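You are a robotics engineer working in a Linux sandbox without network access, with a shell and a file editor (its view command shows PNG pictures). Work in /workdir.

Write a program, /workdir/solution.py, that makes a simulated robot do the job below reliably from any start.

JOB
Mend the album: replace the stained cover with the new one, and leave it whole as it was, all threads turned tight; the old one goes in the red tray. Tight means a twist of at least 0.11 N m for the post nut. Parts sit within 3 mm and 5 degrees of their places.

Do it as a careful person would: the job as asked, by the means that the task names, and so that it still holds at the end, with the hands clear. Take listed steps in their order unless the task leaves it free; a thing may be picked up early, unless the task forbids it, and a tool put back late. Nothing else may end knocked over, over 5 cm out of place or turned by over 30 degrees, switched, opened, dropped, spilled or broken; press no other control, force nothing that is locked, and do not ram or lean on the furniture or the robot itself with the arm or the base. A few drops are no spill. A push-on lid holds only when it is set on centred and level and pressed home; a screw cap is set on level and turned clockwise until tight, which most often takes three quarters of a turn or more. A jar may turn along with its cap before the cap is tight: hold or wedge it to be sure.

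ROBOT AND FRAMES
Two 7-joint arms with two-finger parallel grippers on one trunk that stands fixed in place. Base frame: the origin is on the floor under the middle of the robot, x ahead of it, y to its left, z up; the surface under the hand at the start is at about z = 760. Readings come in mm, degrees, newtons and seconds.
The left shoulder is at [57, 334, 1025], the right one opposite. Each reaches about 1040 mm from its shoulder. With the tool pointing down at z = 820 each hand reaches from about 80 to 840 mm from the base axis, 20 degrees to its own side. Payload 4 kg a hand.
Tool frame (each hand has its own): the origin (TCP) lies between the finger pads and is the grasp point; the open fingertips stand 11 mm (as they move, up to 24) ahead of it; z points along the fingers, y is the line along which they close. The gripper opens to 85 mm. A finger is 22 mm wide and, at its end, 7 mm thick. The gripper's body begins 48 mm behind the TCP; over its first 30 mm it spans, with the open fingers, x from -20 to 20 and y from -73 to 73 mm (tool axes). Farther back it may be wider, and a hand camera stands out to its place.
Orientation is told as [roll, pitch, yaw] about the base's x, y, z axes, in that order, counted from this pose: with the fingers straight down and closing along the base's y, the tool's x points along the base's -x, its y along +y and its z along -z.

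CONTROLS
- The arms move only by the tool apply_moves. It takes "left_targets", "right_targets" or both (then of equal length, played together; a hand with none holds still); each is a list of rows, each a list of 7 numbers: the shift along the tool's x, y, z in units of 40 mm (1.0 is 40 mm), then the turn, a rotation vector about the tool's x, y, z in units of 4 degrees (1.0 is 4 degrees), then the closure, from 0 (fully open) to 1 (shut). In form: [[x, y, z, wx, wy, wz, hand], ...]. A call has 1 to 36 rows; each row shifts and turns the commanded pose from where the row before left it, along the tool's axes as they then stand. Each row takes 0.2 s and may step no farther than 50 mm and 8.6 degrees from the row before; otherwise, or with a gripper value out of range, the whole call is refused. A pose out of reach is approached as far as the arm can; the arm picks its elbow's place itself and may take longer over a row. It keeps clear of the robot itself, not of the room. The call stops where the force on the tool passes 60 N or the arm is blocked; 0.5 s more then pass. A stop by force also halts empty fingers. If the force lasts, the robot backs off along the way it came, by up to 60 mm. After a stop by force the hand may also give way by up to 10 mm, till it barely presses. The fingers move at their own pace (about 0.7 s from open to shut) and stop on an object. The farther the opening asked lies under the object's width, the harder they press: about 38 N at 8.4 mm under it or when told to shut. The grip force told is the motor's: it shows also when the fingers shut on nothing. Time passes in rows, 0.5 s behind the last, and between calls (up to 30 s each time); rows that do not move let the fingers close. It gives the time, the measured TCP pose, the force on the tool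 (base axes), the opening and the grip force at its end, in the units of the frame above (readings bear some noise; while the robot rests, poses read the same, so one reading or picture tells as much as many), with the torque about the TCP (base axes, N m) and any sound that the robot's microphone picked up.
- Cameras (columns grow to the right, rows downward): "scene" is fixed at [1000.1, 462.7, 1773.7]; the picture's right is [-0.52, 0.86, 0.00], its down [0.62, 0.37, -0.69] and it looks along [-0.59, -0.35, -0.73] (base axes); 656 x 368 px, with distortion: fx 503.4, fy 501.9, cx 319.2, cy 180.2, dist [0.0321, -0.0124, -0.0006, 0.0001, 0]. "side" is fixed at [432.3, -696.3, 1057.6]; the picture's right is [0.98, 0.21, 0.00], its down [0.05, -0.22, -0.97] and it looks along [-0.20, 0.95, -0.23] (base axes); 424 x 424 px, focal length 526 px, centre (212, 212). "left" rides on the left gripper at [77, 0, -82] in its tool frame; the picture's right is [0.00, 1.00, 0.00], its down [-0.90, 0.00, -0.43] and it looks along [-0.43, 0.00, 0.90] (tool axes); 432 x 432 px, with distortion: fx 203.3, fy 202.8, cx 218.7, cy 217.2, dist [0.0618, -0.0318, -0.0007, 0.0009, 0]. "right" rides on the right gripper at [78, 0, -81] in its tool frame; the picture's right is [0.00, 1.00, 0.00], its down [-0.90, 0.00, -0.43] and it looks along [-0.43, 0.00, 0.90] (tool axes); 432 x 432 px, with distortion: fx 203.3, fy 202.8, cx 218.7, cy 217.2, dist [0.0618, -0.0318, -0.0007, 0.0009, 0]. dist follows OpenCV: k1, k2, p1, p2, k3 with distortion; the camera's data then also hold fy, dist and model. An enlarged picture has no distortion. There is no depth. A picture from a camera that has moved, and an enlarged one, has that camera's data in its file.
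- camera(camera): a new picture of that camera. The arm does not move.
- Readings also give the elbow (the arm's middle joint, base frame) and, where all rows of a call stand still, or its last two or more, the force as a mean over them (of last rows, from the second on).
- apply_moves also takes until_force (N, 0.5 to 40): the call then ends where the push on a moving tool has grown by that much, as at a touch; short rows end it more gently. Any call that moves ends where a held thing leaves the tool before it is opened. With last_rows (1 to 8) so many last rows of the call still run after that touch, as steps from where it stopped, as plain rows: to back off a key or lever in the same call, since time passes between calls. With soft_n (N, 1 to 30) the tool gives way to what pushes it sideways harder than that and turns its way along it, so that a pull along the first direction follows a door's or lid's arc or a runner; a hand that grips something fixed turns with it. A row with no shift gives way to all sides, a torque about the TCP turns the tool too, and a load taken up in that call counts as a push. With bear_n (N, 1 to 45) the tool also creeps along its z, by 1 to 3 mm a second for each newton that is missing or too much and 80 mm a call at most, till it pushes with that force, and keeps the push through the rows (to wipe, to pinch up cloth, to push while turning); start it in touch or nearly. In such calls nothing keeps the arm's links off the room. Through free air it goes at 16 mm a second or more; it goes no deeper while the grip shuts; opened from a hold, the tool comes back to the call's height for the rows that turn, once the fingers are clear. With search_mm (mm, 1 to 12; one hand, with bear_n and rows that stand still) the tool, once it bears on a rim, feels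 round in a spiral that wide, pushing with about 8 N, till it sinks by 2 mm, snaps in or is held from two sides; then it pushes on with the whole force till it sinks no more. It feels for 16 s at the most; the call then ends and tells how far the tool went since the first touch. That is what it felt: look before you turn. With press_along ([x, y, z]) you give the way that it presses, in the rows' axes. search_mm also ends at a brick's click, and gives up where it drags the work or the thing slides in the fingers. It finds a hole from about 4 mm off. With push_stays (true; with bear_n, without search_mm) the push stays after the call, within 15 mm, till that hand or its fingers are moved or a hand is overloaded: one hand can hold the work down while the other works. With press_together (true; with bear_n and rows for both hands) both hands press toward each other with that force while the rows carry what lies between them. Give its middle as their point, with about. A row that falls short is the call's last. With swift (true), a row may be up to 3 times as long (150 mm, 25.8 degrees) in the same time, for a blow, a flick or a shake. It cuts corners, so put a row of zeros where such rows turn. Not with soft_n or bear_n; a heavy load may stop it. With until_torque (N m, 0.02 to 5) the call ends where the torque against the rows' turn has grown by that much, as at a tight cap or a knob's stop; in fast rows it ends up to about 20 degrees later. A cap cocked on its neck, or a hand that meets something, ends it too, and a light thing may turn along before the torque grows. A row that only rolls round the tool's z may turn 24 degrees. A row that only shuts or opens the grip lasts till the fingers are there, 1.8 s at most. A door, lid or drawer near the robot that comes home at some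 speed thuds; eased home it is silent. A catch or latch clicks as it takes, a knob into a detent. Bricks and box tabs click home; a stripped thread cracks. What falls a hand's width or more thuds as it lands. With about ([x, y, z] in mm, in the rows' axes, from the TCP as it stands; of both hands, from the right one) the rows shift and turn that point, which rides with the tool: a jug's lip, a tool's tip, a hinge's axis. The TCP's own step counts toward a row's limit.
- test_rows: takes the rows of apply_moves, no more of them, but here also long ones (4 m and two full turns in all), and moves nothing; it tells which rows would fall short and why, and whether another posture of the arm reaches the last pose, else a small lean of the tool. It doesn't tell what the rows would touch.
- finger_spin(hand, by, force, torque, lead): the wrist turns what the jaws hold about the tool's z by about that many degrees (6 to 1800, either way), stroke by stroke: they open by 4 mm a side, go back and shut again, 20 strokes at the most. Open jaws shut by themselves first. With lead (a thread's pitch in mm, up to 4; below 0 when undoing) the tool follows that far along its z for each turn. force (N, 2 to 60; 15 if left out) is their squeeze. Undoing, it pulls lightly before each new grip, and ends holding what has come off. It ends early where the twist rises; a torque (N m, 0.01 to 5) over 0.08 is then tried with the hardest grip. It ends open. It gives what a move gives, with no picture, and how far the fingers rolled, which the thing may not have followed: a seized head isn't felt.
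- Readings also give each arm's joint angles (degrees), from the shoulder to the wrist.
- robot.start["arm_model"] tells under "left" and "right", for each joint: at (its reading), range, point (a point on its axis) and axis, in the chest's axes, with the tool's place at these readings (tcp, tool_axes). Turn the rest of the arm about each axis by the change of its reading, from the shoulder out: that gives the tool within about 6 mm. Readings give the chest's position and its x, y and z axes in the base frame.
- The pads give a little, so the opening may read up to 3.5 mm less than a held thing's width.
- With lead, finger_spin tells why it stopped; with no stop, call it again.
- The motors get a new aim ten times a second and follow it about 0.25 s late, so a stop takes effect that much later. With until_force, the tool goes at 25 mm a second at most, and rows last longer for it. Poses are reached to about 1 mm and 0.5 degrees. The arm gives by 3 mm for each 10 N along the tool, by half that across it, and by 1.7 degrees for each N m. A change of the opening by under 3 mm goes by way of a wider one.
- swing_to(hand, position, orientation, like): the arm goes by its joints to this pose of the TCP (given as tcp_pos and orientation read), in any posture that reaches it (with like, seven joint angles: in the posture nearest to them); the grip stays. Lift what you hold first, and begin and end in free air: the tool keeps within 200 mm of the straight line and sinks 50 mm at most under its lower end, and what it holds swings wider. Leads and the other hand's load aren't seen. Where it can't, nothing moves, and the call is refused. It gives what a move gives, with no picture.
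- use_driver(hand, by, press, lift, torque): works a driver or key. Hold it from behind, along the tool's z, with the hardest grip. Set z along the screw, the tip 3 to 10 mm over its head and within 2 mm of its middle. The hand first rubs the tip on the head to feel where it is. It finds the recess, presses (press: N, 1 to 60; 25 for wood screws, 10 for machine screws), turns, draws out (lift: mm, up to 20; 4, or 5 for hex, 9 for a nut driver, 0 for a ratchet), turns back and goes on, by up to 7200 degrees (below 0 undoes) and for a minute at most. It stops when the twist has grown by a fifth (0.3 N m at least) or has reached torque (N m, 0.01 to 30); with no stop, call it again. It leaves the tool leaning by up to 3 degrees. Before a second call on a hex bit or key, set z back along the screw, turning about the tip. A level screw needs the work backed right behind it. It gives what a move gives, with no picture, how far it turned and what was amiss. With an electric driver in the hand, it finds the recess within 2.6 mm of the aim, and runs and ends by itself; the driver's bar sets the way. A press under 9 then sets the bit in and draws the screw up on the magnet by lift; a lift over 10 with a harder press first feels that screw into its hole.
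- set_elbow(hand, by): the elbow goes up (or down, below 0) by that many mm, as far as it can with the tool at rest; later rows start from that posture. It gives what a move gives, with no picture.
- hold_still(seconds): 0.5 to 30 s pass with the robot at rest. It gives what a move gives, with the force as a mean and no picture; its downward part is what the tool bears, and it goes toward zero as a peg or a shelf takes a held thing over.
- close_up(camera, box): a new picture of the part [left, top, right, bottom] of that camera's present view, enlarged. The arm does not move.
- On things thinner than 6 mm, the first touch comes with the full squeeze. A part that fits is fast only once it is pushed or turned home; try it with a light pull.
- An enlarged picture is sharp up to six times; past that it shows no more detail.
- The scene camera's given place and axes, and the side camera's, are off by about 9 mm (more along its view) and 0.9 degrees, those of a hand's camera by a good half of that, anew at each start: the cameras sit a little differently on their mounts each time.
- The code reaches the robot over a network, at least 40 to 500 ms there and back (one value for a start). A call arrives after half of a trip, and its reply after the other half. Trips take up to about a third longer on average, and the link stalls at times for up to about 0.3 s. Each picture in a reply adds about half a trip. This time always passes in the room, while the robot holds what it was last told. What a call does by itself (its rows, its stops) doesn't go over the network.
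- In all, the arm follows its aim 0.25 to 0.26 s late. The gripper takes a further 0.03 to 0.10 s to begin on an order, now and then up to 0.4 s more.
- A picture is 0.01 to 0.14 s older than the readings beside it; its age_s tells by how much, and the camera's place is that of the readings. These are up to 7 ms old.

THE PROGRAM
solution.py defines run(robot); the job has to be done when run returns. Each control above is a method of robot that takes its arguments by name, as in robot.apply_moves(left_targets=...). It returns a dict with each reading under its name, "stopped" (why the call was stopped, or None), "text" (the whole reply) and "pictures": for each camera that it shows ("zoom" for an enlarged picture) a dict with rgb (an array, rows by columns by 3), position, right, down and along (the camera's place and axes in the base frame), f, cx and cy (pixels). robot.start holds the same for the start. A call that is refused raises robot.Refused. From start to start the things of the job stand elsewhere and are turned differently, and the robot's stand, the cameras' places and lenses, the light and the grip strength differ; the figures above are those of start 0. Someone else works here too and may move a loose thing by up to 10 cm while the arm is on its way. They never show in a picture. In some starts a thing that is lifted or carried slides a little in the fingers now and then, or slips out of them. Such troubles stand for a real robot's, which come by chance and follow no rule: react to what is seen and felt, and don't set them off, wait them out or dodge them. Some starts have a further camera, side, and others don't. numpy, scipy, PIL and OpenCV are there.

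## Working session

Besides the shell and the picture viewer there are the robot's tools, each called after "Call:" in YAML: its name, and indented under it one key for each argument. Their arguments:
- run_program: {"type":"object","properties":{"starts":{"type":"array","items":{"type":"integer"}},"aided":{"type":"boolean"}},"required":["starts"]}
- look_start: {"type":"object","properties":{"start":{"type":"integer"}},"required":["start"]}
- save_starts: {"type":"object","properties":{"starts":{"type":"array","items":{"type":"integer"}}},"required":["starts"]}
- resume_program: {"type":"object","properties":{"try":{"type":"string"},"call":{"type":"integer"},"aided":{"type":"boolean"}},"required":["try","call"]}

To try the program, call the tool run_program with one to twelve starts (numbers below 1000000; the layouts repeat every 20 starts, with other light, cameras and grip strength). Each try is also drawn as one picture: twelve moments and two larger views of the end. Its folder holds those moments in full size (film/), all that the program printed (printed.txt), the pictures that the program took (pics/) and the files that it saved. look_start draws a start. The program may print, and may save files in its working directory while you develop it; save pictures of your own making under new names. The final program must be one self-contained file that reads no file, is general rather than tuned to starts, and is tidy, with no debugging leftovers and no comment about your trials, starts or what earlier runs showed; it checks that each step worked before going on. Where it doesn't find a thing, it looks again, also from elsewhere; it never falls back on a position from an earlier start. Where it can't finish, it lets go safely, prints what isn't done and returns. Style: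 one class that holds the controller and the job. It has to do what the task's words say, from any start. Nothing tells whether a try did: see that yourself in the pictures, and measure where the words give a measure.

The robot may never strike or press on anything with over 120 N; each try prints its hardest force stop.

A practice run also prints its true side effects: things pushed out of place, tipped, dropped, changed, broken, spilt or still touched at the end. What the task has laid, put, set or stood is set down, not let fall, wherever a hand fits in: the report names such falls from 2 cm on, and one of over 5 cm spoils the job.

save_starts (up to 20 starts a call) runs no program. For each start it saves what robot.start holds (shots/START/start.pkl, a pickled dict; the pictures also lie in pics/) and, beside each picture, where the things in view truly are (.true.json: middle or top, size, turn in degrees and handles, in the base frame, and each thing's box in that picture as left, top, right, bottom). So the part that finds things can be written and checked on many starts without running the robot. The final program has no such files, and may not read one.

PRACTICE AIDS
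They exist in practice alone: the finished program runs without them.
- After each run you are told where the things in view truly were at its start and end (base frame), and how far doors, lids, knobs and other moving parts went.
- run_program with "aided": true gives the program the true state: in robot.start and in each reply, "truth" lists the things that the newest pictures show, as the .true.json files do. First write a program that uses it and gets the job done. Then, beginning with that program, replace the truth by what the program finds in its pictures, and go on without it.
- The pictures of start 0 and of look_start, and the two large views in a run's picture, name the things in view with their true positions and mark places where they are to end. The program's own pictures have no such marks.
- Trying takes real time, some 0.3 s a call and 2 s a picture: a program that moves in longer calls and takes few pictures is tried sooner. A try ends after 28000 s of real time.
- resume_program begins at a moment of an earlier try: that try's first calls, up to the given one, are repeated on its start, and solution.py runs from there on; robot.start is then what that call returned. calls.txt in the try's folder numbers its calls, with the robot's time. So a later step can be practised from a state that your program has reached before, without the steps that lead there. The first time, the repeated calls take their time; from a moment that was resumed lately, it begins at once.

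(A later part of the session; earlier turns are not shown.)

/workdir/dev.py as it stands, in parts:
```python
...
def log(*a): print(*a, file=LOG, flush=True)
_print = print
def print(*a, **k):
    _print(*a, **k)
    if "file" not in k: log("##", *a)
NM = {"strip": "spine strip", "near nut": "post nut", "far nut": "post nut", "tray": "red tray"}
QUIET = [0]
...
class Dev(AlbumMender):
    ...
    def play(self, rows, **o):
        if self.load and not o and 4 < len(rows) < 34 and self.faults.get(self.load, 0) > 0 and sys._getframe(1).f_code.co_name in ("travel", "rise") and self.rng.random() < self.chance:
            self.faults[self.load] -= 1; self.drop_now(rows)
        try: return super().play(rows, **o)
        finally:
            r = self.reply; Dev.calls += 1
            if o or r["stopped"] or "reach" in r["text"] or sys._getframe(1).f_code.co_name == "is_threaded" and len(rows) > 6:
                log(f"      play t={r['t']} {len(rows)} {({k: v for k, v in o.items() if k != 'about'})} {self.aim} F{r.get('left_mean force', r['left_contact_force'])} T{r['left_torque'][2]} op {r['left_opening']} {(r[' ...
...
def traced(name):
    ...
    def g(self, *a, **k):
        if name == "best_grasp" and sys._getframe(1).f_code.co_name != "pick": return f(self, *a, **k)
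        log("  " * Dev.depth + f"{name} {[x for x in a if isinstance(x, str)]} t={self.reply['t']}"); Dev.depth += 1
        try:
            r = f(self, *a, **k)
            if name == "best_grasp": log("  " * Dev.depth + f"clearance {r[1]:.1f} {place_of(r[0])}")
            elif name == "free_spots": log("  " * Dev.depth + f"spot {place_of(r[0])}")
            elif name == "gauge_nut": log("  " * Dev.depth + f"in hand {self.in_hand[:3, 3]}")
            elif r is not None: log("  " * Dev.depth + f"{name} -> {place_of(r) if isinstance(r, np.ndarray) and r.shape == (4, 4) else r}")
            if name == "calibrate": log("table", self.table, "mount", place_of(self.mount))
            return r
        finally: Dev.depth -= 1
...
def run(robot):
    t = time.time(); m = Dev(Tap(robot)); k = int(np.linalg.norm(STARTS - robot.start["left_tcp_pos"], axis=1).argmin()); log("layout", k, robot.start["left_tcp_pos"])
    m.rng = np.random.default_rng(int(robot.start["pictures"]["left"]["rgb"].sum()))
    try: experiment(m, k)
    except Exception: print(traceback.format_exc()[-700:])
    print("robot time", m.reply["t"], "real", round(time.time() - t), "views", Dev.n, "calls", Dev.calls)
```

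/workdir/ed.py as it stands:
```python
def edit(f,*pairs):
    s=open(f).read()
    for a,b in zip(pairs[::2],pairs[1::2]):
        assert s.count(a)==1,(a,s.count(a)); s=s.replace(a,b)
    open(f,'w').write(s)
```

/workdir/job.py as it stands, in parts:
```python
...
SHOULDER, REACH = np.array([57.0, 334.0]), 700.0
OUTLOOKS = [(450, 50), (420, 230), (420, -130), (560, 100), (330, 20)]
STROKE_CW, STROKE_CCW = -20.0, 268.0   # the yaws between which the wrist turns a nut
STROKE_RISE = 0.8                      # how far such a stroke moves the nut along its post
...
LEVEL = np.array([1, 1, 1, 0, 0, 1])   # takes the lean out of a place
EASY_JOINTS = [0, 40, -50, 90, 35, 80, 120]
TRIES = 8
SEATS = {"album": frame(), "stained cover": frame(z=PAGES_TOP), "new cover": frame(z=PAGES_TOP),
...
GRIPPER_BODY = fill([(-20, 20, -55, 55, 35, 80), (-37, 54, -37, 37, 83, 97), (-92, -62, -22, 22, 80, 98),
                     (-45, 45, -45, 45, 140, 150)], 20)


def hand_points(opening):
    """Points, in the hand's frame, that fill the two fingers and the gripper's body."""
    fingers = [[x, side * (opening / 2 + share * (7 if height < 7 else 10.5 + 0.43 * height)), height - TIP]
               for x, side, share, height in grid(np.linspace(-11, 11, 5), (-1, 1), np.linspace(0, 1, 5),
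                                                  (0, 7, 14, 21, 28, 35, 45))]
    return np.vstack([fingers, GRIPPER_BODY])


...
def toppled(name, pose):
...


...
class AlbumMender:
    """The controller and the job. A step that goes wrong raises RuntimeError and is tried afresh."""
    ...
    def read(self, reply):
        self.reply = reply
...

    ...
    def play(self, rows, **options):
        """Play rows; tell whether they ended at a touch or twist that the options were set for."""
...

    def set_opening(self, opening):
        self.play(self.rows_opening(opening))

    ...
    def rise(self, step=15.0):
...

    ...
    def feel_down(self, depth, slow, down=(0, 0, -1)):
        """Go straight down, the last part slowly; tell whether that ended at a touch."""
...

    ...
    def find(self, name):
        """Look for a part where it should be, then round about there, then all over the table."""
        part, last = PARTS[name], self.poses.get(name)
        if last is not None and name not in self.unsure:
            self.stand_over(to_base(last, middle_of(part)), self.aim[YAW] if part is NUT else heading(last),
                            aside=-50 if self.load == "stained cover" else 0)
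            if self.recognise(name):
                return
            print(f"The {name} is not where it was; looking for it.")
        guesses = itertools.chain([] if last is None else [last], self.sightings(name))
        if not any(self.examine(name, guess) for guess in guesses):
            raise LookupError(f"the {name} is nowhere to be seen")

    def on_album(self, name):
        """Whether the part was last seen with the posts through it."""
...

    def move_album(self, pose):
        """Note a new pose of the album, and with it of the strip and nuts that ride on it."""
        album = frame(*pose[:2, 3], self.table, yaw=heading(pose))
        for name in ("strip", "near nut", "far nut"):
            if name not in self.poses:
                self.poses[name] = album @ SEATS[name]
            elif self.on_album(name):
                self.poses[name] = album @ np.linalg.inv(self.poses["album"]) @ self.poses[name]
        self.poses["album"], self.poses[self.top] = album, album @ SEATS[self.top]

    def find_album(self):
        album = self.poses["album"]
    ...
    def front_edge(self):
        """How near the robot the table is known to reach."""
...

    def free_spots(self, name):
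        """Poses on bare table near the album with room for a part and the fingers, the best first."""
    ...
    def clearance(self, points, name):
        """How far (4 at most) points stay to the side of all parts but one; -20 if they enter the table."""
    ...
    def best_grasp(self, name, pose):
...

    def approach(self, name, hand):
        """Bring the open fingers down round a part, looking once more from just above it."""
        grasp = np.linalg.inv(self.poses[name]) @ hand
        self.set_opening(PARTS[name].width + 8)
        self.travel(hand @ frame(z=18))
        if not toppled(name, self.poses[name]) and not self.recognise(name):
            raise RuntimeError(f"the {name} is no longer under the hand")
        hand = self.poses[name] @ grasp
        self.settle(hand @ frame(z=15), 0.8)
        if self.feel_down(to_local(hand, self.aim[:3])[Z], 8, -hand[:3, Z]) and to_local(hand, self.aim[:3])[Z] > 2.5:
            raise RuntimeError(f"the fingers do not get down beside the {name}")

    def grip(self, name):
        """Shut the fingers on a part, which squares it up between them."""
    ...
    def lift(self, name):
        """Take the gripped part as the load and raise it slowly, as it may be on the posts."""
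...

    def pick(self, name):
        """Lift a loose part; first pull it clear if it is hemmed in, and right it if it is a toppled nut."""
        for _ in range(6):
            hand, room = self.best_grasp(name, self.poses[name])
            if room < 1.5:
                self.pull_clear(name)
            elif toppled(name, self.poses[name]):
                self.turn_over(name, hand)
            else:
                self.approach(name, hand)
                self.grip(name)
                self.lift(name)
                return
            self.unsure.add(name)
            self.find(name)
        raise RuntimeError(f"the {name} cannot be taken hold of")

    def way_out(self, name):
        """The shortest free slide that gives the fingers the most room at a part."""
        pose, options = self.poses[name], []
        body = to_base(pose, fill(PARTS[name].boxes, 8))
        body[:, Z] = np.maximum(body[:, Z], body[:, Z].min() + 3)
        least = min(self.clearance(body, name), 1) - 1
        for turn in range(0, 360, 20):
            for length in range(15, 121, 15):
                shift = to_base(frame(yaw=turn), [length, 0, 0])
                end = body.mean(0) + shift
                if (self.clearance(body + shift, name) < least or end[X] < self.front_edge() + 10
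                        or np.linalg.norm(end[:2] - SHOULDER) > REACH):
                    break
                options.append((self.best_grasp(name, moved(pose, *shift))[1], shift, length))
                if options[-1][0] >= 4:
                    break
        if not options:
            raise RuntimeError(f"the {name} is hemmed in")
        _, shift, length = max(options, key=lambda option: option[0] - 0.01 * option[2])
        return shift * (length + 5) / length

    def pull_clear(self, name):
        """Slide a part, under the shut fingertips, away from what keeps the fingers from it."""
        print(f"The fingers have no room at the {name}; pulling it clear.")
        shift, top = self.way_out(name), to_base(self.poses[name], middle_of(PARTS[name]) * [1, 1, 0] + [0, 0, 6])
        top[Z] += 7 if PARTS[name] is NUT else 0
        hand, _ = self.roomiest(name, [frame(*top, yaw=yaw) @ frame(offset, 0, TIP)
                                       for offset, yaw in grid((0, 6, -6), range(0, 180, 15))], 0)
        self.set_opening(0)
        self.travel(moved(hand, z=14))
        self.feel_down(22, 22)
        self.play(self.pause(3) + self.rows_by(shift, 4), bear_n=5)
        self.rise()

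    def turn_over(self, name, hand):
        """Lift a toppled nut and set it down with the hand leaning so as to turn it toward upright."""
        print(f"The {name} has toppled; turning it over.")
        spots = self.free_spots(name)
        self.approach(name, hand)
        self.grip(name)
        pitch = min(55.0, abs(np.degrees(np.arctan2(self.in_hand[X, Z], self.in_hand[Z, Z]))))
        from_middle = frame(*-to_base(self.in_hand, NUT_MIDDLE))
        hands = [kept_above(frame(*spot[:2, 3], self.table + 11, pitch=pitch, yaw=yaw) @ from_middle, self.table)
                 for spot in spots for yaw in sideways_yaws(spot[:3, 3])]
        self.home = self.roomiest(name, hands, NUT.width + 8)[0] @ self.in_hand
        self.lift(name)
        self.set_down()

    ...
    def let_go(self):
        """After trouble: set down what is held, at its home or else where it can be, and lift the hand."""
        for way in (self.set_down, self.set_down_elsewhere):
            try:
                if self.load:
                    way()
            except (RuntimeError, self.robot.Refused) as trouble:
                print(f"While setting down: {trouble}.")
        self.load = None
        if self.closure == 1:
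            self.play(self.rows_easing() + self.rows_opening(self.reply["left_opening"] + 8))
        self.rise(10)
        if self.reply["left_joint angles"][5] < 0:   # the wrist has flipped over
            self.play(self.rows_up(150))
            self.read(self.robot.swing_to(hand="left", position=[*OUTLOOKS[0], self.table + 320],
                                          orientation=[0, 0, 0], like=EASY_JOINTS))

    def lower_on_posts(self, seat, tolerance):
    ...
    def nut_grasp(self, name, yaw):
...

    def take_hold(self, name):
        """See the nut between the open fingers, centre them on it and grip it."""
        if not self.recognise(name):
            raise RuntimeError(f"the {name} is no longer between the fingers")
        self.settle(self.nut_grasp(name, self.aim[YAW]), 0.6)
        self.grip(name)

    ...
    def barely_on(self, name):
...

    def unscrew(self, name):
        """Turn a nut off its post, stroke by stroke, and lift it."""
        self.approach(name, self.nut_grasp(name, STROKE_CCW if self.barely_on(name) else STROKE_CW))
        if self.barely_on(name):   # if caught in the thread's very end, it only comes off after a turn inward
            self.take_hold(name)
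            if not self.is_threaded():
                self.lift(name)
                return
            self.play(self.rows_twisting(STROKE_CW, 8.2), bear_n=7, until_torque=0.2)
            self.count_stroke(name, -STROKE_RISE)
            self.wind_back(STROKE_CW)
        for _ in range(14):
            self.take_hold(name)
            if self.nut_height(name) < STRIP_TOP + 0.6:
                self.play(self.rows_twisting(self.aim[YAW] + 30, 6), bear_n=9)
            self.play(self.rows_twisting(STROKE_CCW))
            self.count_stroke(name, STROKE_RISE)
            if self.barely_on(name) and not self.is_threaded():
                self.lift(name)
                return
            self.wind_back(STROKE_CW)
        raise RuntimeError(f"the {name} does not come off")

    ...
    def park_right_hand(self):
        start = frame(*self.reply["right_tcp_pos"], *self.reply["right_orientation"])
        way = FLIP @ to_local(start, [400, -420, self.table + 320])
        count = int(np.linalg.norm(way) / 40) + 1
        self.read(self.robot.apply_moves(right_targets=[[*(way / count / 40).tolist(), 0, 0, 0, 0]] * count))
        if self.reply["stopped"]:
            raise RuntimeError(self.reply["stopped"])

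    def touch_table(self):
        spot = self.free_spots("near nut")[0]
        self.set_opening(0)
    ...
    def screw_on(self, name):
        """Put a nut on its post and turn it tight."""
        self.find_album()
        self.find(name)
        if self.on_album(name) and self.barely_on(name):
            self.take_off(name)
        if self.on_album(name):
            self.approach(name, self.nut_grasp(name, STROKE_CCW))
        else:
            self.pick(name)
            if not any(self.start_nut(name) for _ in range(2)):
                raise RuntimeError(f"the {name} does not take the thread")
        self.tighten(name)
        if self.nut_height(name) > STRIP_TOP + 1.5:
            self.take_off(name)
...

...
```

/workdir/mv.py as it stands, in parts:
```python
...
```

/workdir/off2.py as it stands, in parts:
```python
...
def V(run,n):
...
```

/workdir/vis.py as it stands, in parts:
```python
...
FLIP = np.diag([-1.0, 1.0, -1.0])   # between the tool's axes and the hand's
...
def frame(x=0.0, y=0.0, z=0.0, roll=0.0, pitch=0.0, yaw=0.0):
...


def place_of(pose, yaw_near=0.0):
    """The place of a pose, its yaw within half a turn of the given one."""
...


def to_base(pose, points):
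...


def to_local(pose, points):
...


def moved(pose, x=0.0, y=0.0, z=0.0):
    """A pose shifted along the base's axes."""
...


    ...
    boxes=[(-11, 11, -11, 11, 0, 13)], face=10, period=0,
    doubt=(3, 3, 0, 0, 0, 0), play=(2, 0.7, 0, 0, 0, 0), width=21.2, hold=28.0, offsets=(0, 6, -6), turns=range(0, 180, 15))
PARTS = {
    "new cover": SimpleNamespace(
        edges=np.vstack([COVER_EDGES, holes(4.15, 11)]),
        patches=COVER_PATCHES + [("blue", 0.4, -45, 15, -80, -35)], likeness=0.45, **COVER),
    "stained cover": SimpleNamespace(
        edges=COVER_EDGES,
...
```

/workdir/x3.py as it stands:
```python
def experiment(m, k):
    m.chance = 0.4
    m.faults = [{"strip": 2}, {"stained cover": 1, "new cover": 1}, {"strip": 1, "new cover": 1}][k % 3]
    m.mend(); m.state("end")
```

View /workdir/t.png

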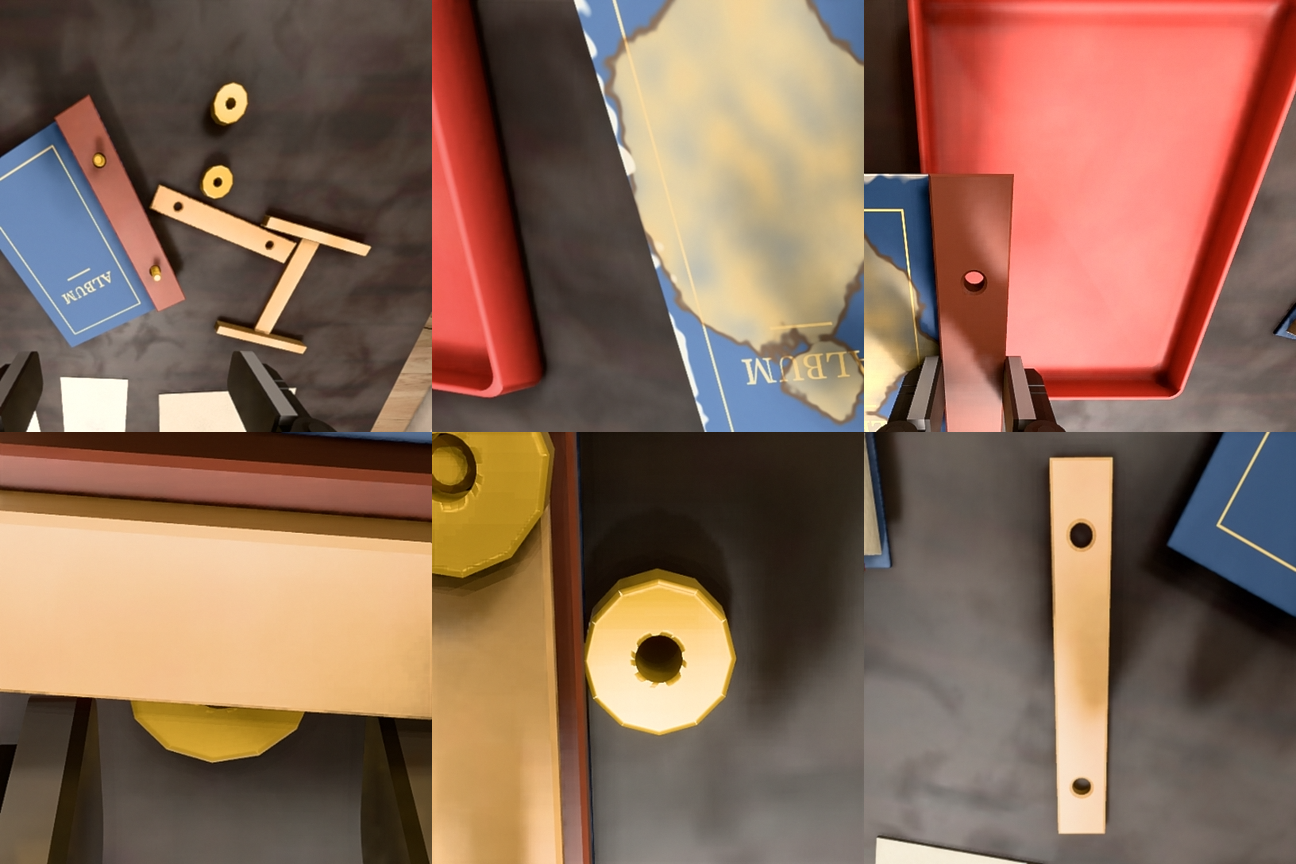

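```bash
cd /workdir && ls runs/021_start111/film; grep -c REACH runs/021_start1*/log.txt; grep -n REACH runs/021_start111/log.txt | sed -E "s/ +/ /g" | cut -c1-90 | sed -n '1p;14,30p'
```

```text
00_0s.png
01_26s.png
02_64s.png
03_102s.png
04_152s.png
05_201s.png
06_296s.png
07_372s.png
08_518s.png
09_679s.png
10_941s.png
11_1019s.png
runs/021_start108/log.txt:0
runs/021_start109/log.txt:0
runs/021_start110/log.txt:0
runs/021_start111/log.txt:91
runs/021_start112/log.txt:0
runs/021_start113/log.txt:0
runs/021_start114/log.txt:0
runs/021_start115/log.txt:0
runs/021_start116/log.txt:0
runs/021_start117/log.txt:0
runs/021_start118/log.txt:0
runs/021_start119/log.txt:0
9: play t=36.3 7 {} [549. 54.2 909. 0.1 0.1 10.1] F[0.3, 0.2, 0.0] T-0.02 op 83.0 REACH
145: play t=520.8 10 {} [588.6 63.1 860.5 -0.2 0.3 10.8] F[0.3, 0.1, -0.4] T0.01 op 83.0 R
146: play t=522.2 13 {} [582.7 59. 862.5 -0.5 -0.2 13.6] F[0.4, -0.3, -0.2] T0.03 op 83.0 
147: play t=523.6 13 {} [583.3 61.2 862.5 -0.3 -0.2 14.1] F[-0.1, -0.3, -0.7] T0.01 op 83.
150: play t=531.1 14 {} [ 452. 49.8 1081.1 0.1 -0.1 0.2] F[-0.5, 0.3, -0.8] T-0.02 op 83.0
151: play t=532.4 11 {} [ 453.7 48.2 1079.4 -0.6 0.2 0.2] F[-0.1, -0.1, -0.2] T-0.02 op 83
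152: play t=533.9 14 {} [ 453.4 48.9 1078.7 -0.3 -0.1 0.7] F[0.0, -0.1, -0.4] T-0.01 op 83
153: play t=535.2 14 {} [ 454.3 49.2 1079.5 -0.3 -0.1 0.7] F[-0.5, -0.6, -0.4] T-0.03 op 8
156: play t=540.0 12 {} [ 469.5 47.6 1046.8 -0.2 -0. 3.1] F[-0.4, -0.6, 0.4] T0.02 op 83.0
165: play t=555.5 12 {} [495.9 36.8 846.2 -0.2 0. 13. ] F[1.2, 0.4, -1.3] T-0.01 op 24.6 R
169: play t=557.1 12 {} [497.8 37.6 846.7 -0.1 -0. 13.5] F[-0.6, -0.3, -0.4] T-0.04 op 24.
170: play t=558.4 9 {} [497.7 37.4 846.8 -0.2 -0. 13.4] F[0.4, -0.7, -1.5] T-0.03 op 24.6 
171: play t=559.7 13 {} [498.9 38.1 846.3 -0.1 -0. 14. ] F[0.6, 0.0, -2.0] T0.01 op 24.6 R
172: play t=561.0 13 {} [499.7 38.7 845.2 -0.1 -0. 14. ] F[-0.6, 0.4, -0.9] T0.0 op 24.6 R
174: play t=571.6 16 {} [ 419.9 39.1 1080.3 -0.3 -0.2 0.1] F[-0.6, 1.1, -1.4] T-0.01 op 24
175: play t=574.5 9 {} [ 555.9 98.3 1081.5 -0.2 -0.1 0. ] F[-0.2, -0.7, -0.4] T0.0 op 24.6
176: play t=577.8 11 {} [ 341.8 25. 1081.5 -0.4 0. 0.6] F[-0.2, -0.1, -0.6] T0.0 op 24.6 R
180: play t=579.8 14 {} [ 343.4 25.3 1082.7 -0.5 -0. 0.6] F[0.0, 0.5, -0.6] T-0.04 op 24.6
```

View /workdir/runs/021_start111/film.png

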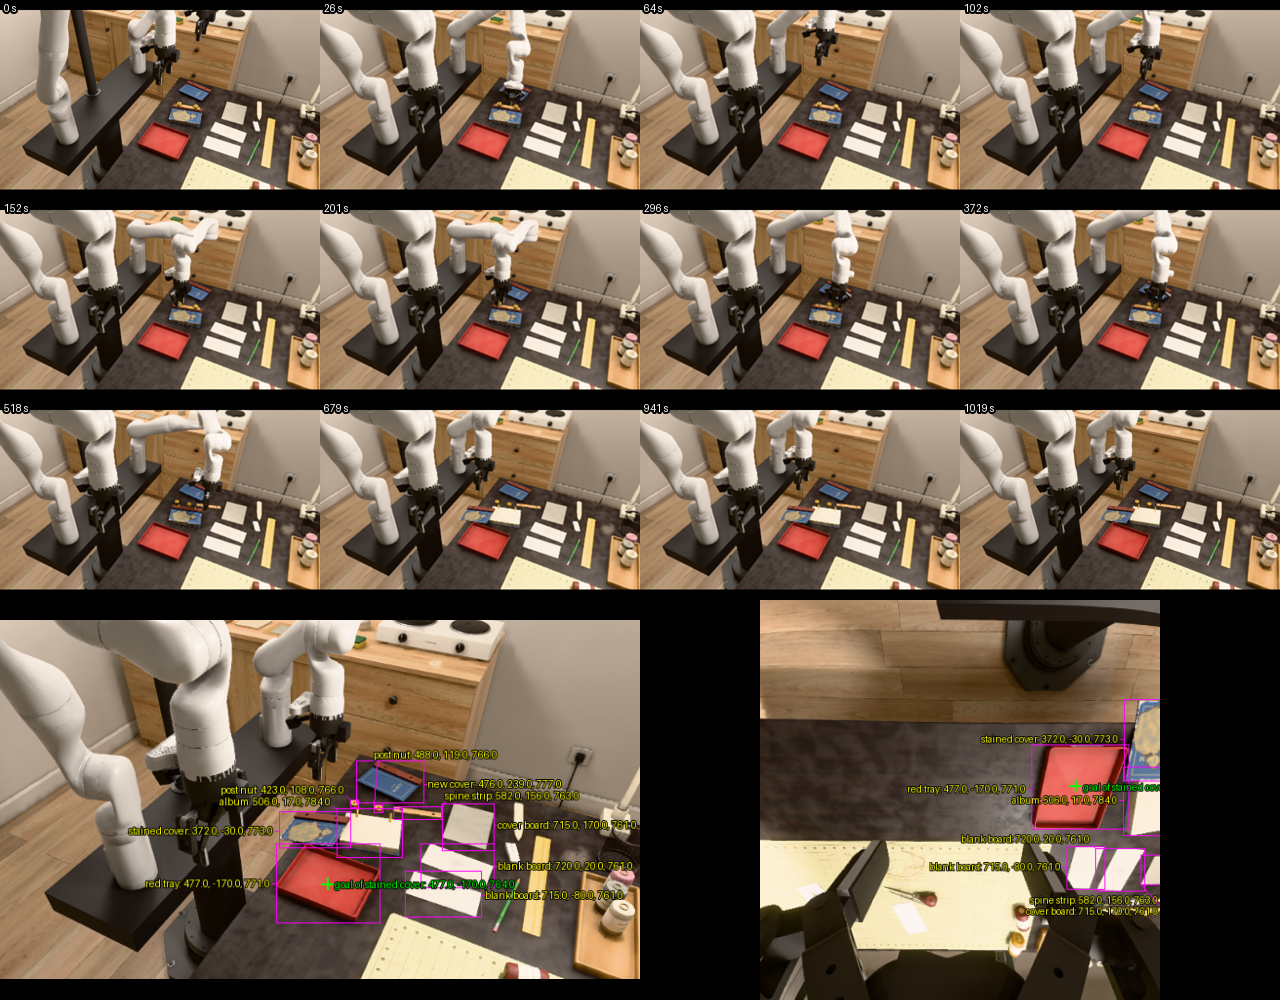

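```bash
cd /workdir && python - <<'E'
from ed import edit
edit('vis.py','turns=range(0, 180, 15))','turns=range(0, 360, 15))')
edit('job.py',
'''                     (-45, 45, -45, 45, 140, 150)], 20)
''','''                     (-45, 45, -45, 45, 140, 150)], 20)
LINE_OF_SIGHT = np.linspace((-14, 0, -8), (-38, 0, 28), 7)   # from what lies between the fingers toward the camera
''',
'''    """Points, in the hand's frame, that fill the two fingers and the gripper's body."""''',
'''    """Points, in the hand's frame, that fill the two fingers, the gripper's body and the line of sight."""''',
'return np.vstack([fingers, GRIPPER_BODY])','return np.vstack([fingers, GRIPPER_BODY, LINE_OF_SIGHT])',
'''EASY_JOINTS = [0, 40, -50, 90, 35, 80, 120]
''','''EASY_JOINTS = {"left": [0, 40, -50, 90, 35, 80, 120], "right": [30, 5, 0, 110, 0, 65, 110]}
''',
'''    def set_opening(self, opening):
''','''    def swing(self, hand, x, y, yaw):
        """Bring an arm into an easy posture, its hand high over the table."""
        self.read(self.robot.swing_to(hand=hand, position=[x, y, self.table + 320], orientation=[0, 0, yaw],
                                      like=EASY_JOINTS[hand]))

    def set_opening(self, opening):
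''',
'''            self.read(self.robot.swing_to(hand="left", position=[*OUTLOOKS[0], self.table + 320],
                                          orientation=[0, 0, 0], like=EASY_JOINTS))
''','''            self.swing("left", *OUTLOOKS[0], 0)
''',
'''        way = FLIP @ to_local(start, [400, -420, self.table + 320])
''','''        way = FLIP @ to_local(start, [*PARKING, self.table + 320])
''',
'''            raise RuntimeError(self.reply["stopped"])

''','''            raise RuntimeError(self.reply["stopped"])
        self.swing("right", *PARKING, 90)

''',
'''STROKE_CW, STROKE_CCW =''','''PARKING = (370, -470)                  # where the right hand waits
STROKE_CW, STROKE_CCW =''',
'''                            aside=-50 if self.load == "stained cover" else 0)
''','''                            *((150, -70) if name == "tray" else ()))
''',
'''    def approach(self, name, hand):
        """Bring the open fingers down round a part, looking once more from just above it."""
        grasp = np.linalg.inv(self.poses[name]) @ hand
        self.set_opening(PARTS[name].width + 8)
''','''    def approach(self, name, hand, gap=4.0):
        """Lower the fingers to a gap on each side of a part, after a last look; tell whether they got there."""
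        grasp = np.linalg.inv(self.poses[name]) @ hand
        self.set_opening(PARTS[name].width + 2 * gap)
''',
'''        if self.feel_down(to_local(hand, self.aim[:3])[Z], 8, -hand[:3, Z]) and to_local(hand, self.aim[:3])[Z] > 2.5:
            raise RuntimeError(f"the fingers do not get down beside the {name}")
''','''        self.feel_down(to_local(hand, self.aim[:3])[Z], 8, -hand[:3, Z])
        return to_local(hand, self.aim[:3])[Z] < 2.5
''',
'''        for _ in range(6):
            hand, room = self.best_grasp(name, self.poses[name])
            if room < 1.5:
                self.pull_clear(name)
            elif toppled(name, self.poses[name]):
                self.turn_over(name, hand)
            else:
                self.approach(name, hand)
                self.grip(name)
                self.lift(name)
                return
            self.unsure.add(name)
            self.find(name)
        raise RuntimeError(f"the {name} cannot be taken hold of")
''','''        for _ in range(6):
            hand, room = self.best_grasp(name, self.poses[name])
            spots = self.free_spots(name) if toppled(name, self.poses[name]) else None
            if room < -1 or not self.approach(name, hand, 4.0 if room > 2 else 2.2):
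                self.pull_clear(name)
            elif spots:
                self.turn_over(name, spots)
            else:
                self.grip(name)
                self.lift(name)
                return
            self.unsure.add(name)
            self.find(name)
        raise LookupError(f"no hold is found on the {name}")
''',
'''        """The shortest free slide that gives the fingers the most room at a part."""
''','''        """The slide that gives the fingers the most room at a part; short and unhindered if it can be."""
''',
'''        least = min(self.clearance(body, name), 1) - 1
        for turn in range(0, 360, 20):
            for length in range(15, 121, 15):
                shift = to_base(frame(yaw=turn), [length, 0, 0])
                end = body.mean(0) + shift
                if (self.clearance(body + shift, name) < least or end[X] < self.front_edge() + 10
                        or np.linalg.norm(end[:2] - SHOULDER) > REACH):
                    break
                options.append((self.best_grasp(name, moved(pose, *shift))[1], shift, length))
                if options[-1][0] >= 4:
                    break
        if not options:
            raise RuntimeError(f"the {name} is hemmed in")
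        _, shift, length = max(options, key=lambda option: option[0] - 0.01 * option[2])
        return shift * (length + 5) / length
''','''        for turn in range(0, 360, 20):
            cost = 0.0
            for length in range(10, 101, 10):
                shift = to_base(frame(yaw=turn), [length, 0, 0])
                end = body.mean(0) + shift
                cost += 0.1 + 0.5 * max(0, -self.clearance(body + shift, name))
                cost += 0.3 * (max(0, self.front_edge() + 10 - end[X])
                               + max(0, np.linalg.norm(end[:2] - SHOULDER) - REACH))
                room = self.best_grasp(name, moved(pose, *shift))[1]
                options.append((room - cost, shift * (length + 6) / length))
                if room >= 4 or cost > 10:
                    break
        return max(options, key=lambda option: option[0])[1]
''',
'''        print(f"The fingers have no room at the {name}; pulling it clear.")
''','''        if self.on_album(name):
            raise RuntimeError(f"the fingers do not get down beside the {name}")
        print(f"No room at the {name}; pulling it clear.")
        self.rise()
''',
'''    def turn_over(self, name, hand):
        """Lift a toppled nut and set it down with the hand leaning so as to turn it toward upright."""
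        print(f"The {name} has toppled; turning it over.")
        spots = self.free_spots(name)
        self.approach(name, hand)
''','''    def turn_over(self, name, spots):
        """Lift a toppled nut and set it down with the hand leaning so as to turn it toward upright."""
        print(f"The {name} has toppled; turning it over.")
''',
'''    def take_hold(self, name):
''','''    def reach_nut(self, name, yaw):
        if not self.approach(name, self.nut_grasp(name, yaw)):
            raise RuntimeError(f"the fingers do not get down beside the {name}")

    def take_hold(self, name):
''',
'self.approach(name, self.nut_grasp(name, STROKE_CCW if self.barely_on(name) else STROKE_CW))','self.reach_nut(name, STROKE_CCW if self.barely_on(name) else STROKE_CW)',
'            self.approach(name, self.nut_grasp(name, STROKE_CCW))','            self.reach_nut(name, STROKE_CCW)',
'range(0, 180, 15))], 0)','range(0, 360, 15))], 0)',
)
edit('dev.py','''        try: return super().play(rows, **o)
''','''        if self.reply["t"] > getattr(self, "limit", 1500): raise KeyboardInterrupt
        try: return super().play(rows, **o)
''','''    except Exception: print(traceback.format_exc()[-700:])
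''','''    except KeyboardInterrupt: print("TIME LIMIT")
    except Exception: print(traceback.format_exc()[-300:])
''','''    _print(*a, **k)
    if "file" not in k: log("##", *a)
''','''    if "file" in k or a[0][:5] in ("robot", "TIME ", "Not d", "The a") or "Error" in a[0]: _print(*a, **k)
    if "file" not in k: log("##", *a)
''','''            if name == "calibrate": log("table", self.table, "mount", place_of(self.mount))''','''            if name == "calibrate": log("table", self.table, "mount", place_of(self.mount), "right", self.reply["right_joint angles"], self.reply["right_elbow"])''')
E
python mv.py 021_start110 021_start113 021_start115 021_start116 021_start111 | cut -c1-900; cat > t2.py <<'E'
from off2 import *
exec(open('job.py').read())
for r,n,name in ((110,72,'strip'),(119,300,'far nut')):
    v=V(f'021_start{r}',min(n,71) if r==110 else n); m=AlbumMender.__new__(AlbumMender); m.poses=v.poses; m.table=v.table
    if r==110: m.poses[name]=frame(438.2,89.4,759.7,yaw=68.4)
    h,room=m.best_grasp(name,m.poses[name]); t=time.time(); print(place_of(h),room,m.way_out(name),time.time()-t)
E
python t2.py
```

```text
021_start110 v1:nut[403,13,805] v1:nut[484,38,805] v25:nut[399,7,809] v25:nut[477,38,805] v29:spine strip[444,26,796]>[433,21,796] v29:nut[405,77,766] v37:nut[471,35,808] v41:stained cover[456,-15,787]>[449,-25,787] v42:nut[358,79,766] v47:spine strip[433,21,796]>[375,181,763] v53:stained cover[449,-25,787]>[426,-230,769] v59:new cover[494,150,777]>[448,-26,787] v68:spine strip[375,181,763]>[438,89,763]
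021_start113 v1:nut[501,94,805] v1:nut[570,143,805] v28:nut[497,91,811] v28:nut[563,143,805] v29:nut[498,164,766] v42:nut[655,168,766] v42:thread roll[952,-177,783]>[1090,125,803] v47:spine strip[535,119,796]>[467,184,763] v48:thread roll[1090,125,803]>[952,-177,783]t90 v59:stained cover[560,84,787]>[527,-129,769] v70:new cover[526,279,777]>[556,85,787] v82:spine strip[467,184,763]>[528,119,796] v87:nut[594,119,826]t1H v88:nut[494,37,823]H v89:nut[495,91,824]H v98:thread roll[952,-177,783]>[1090,125,803] v99:thread roll[1090,125,803]>[1078,75,803] v101:nut[561,90,824]H v102:nut[562,145,824]H v110:thread roll[1078,75,803]>[952,-177,783]t90
021_start115 v1:nut[350,94,805] v1:nut[430,68,805] v29:nut[409,136,766] v42:nut[469,116,766] v47:spine strip[390,81,796]>[484,176,763] v57:stained cover[376,40,787]>[376,-180,769] v63:new cover[372,239,777]>[376,37,787] v67:spine strip[484,176,763]>[471,142,770]t7 v80:spine strip[471,142,770]>[386,79,796] v85:nut[424,25,824]H v86:nut[343,36,823]H v87:nut[345,88,823]H v88:nut[346,90,811] v99:nut[427,17,825]H v100:nut[430,71,824]t1H v108:nut[354,88,805]
021_start116 v1:nut[493,53,805] v1:nut[577,54,805] v29:nut[613,112,766] v32:thread roll[902,-277,783]>[1028,-25,803] v41:nut[573,55,811] v42:nut[415,54,766] v44:thread roll[1028,-25,803]>[902,-277,783]t90 v47:spine strip[535,53,796]>[528,-100,763] v53:stained cover[535,10,787]>[481,-238,779]t10 v61:stained cover[481,-238,779]>[477,-230,769] v67:new cover[484,180,777]>[536,5,787] v74:spine strip[528,-100,763]>[530,49,796] v78:thread roll[902,-277,783]>[1040,25,803] v79:nut[587,10,826]H v79:thread roll[1040,25,803]>[902,-277,783]t90 v80:nut[487,-11,822]H v81:nut[490,45,824]t1H v82:nut[489,44,811] v93:nut[573,1,825]t1H v94:nut[575,54,824]t1H v95:nut[494,44,805] v106:thread roll[902,-277,783]>[1028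,-25,803]
021_start111 v1:nut[455,55,805] v1:nut[537,73,805] v29:nut[488,119,766] v42:nut[423,108,766] v54:spine strip[496,64,796]>[582,156,763] v54:thread roll[902,-227,783]>[1040,75,803] v55:thread roll[1040,75,803]>[902,-227,783]t90 v77:stained cover[506,22,787]>[372,-30,773]t14
[443.72 103.35 784.9    0.    -0.    68.4 ] 0.7414618507546464 [16.  0.  0.] 0.3382453918457031
[615.8  150.85 787.8    0.    -0.   -90.01] 2.2704396014152834 [15.04  5.47  0.  ] 2.4574217796325684
```

```bash
cd /workdir && wc -l vis.py job.py dev.py x3.py
```

```text
  445 vis.py
  816 job.py
   83 dev.py
    4 x3.py
 1348 total
```

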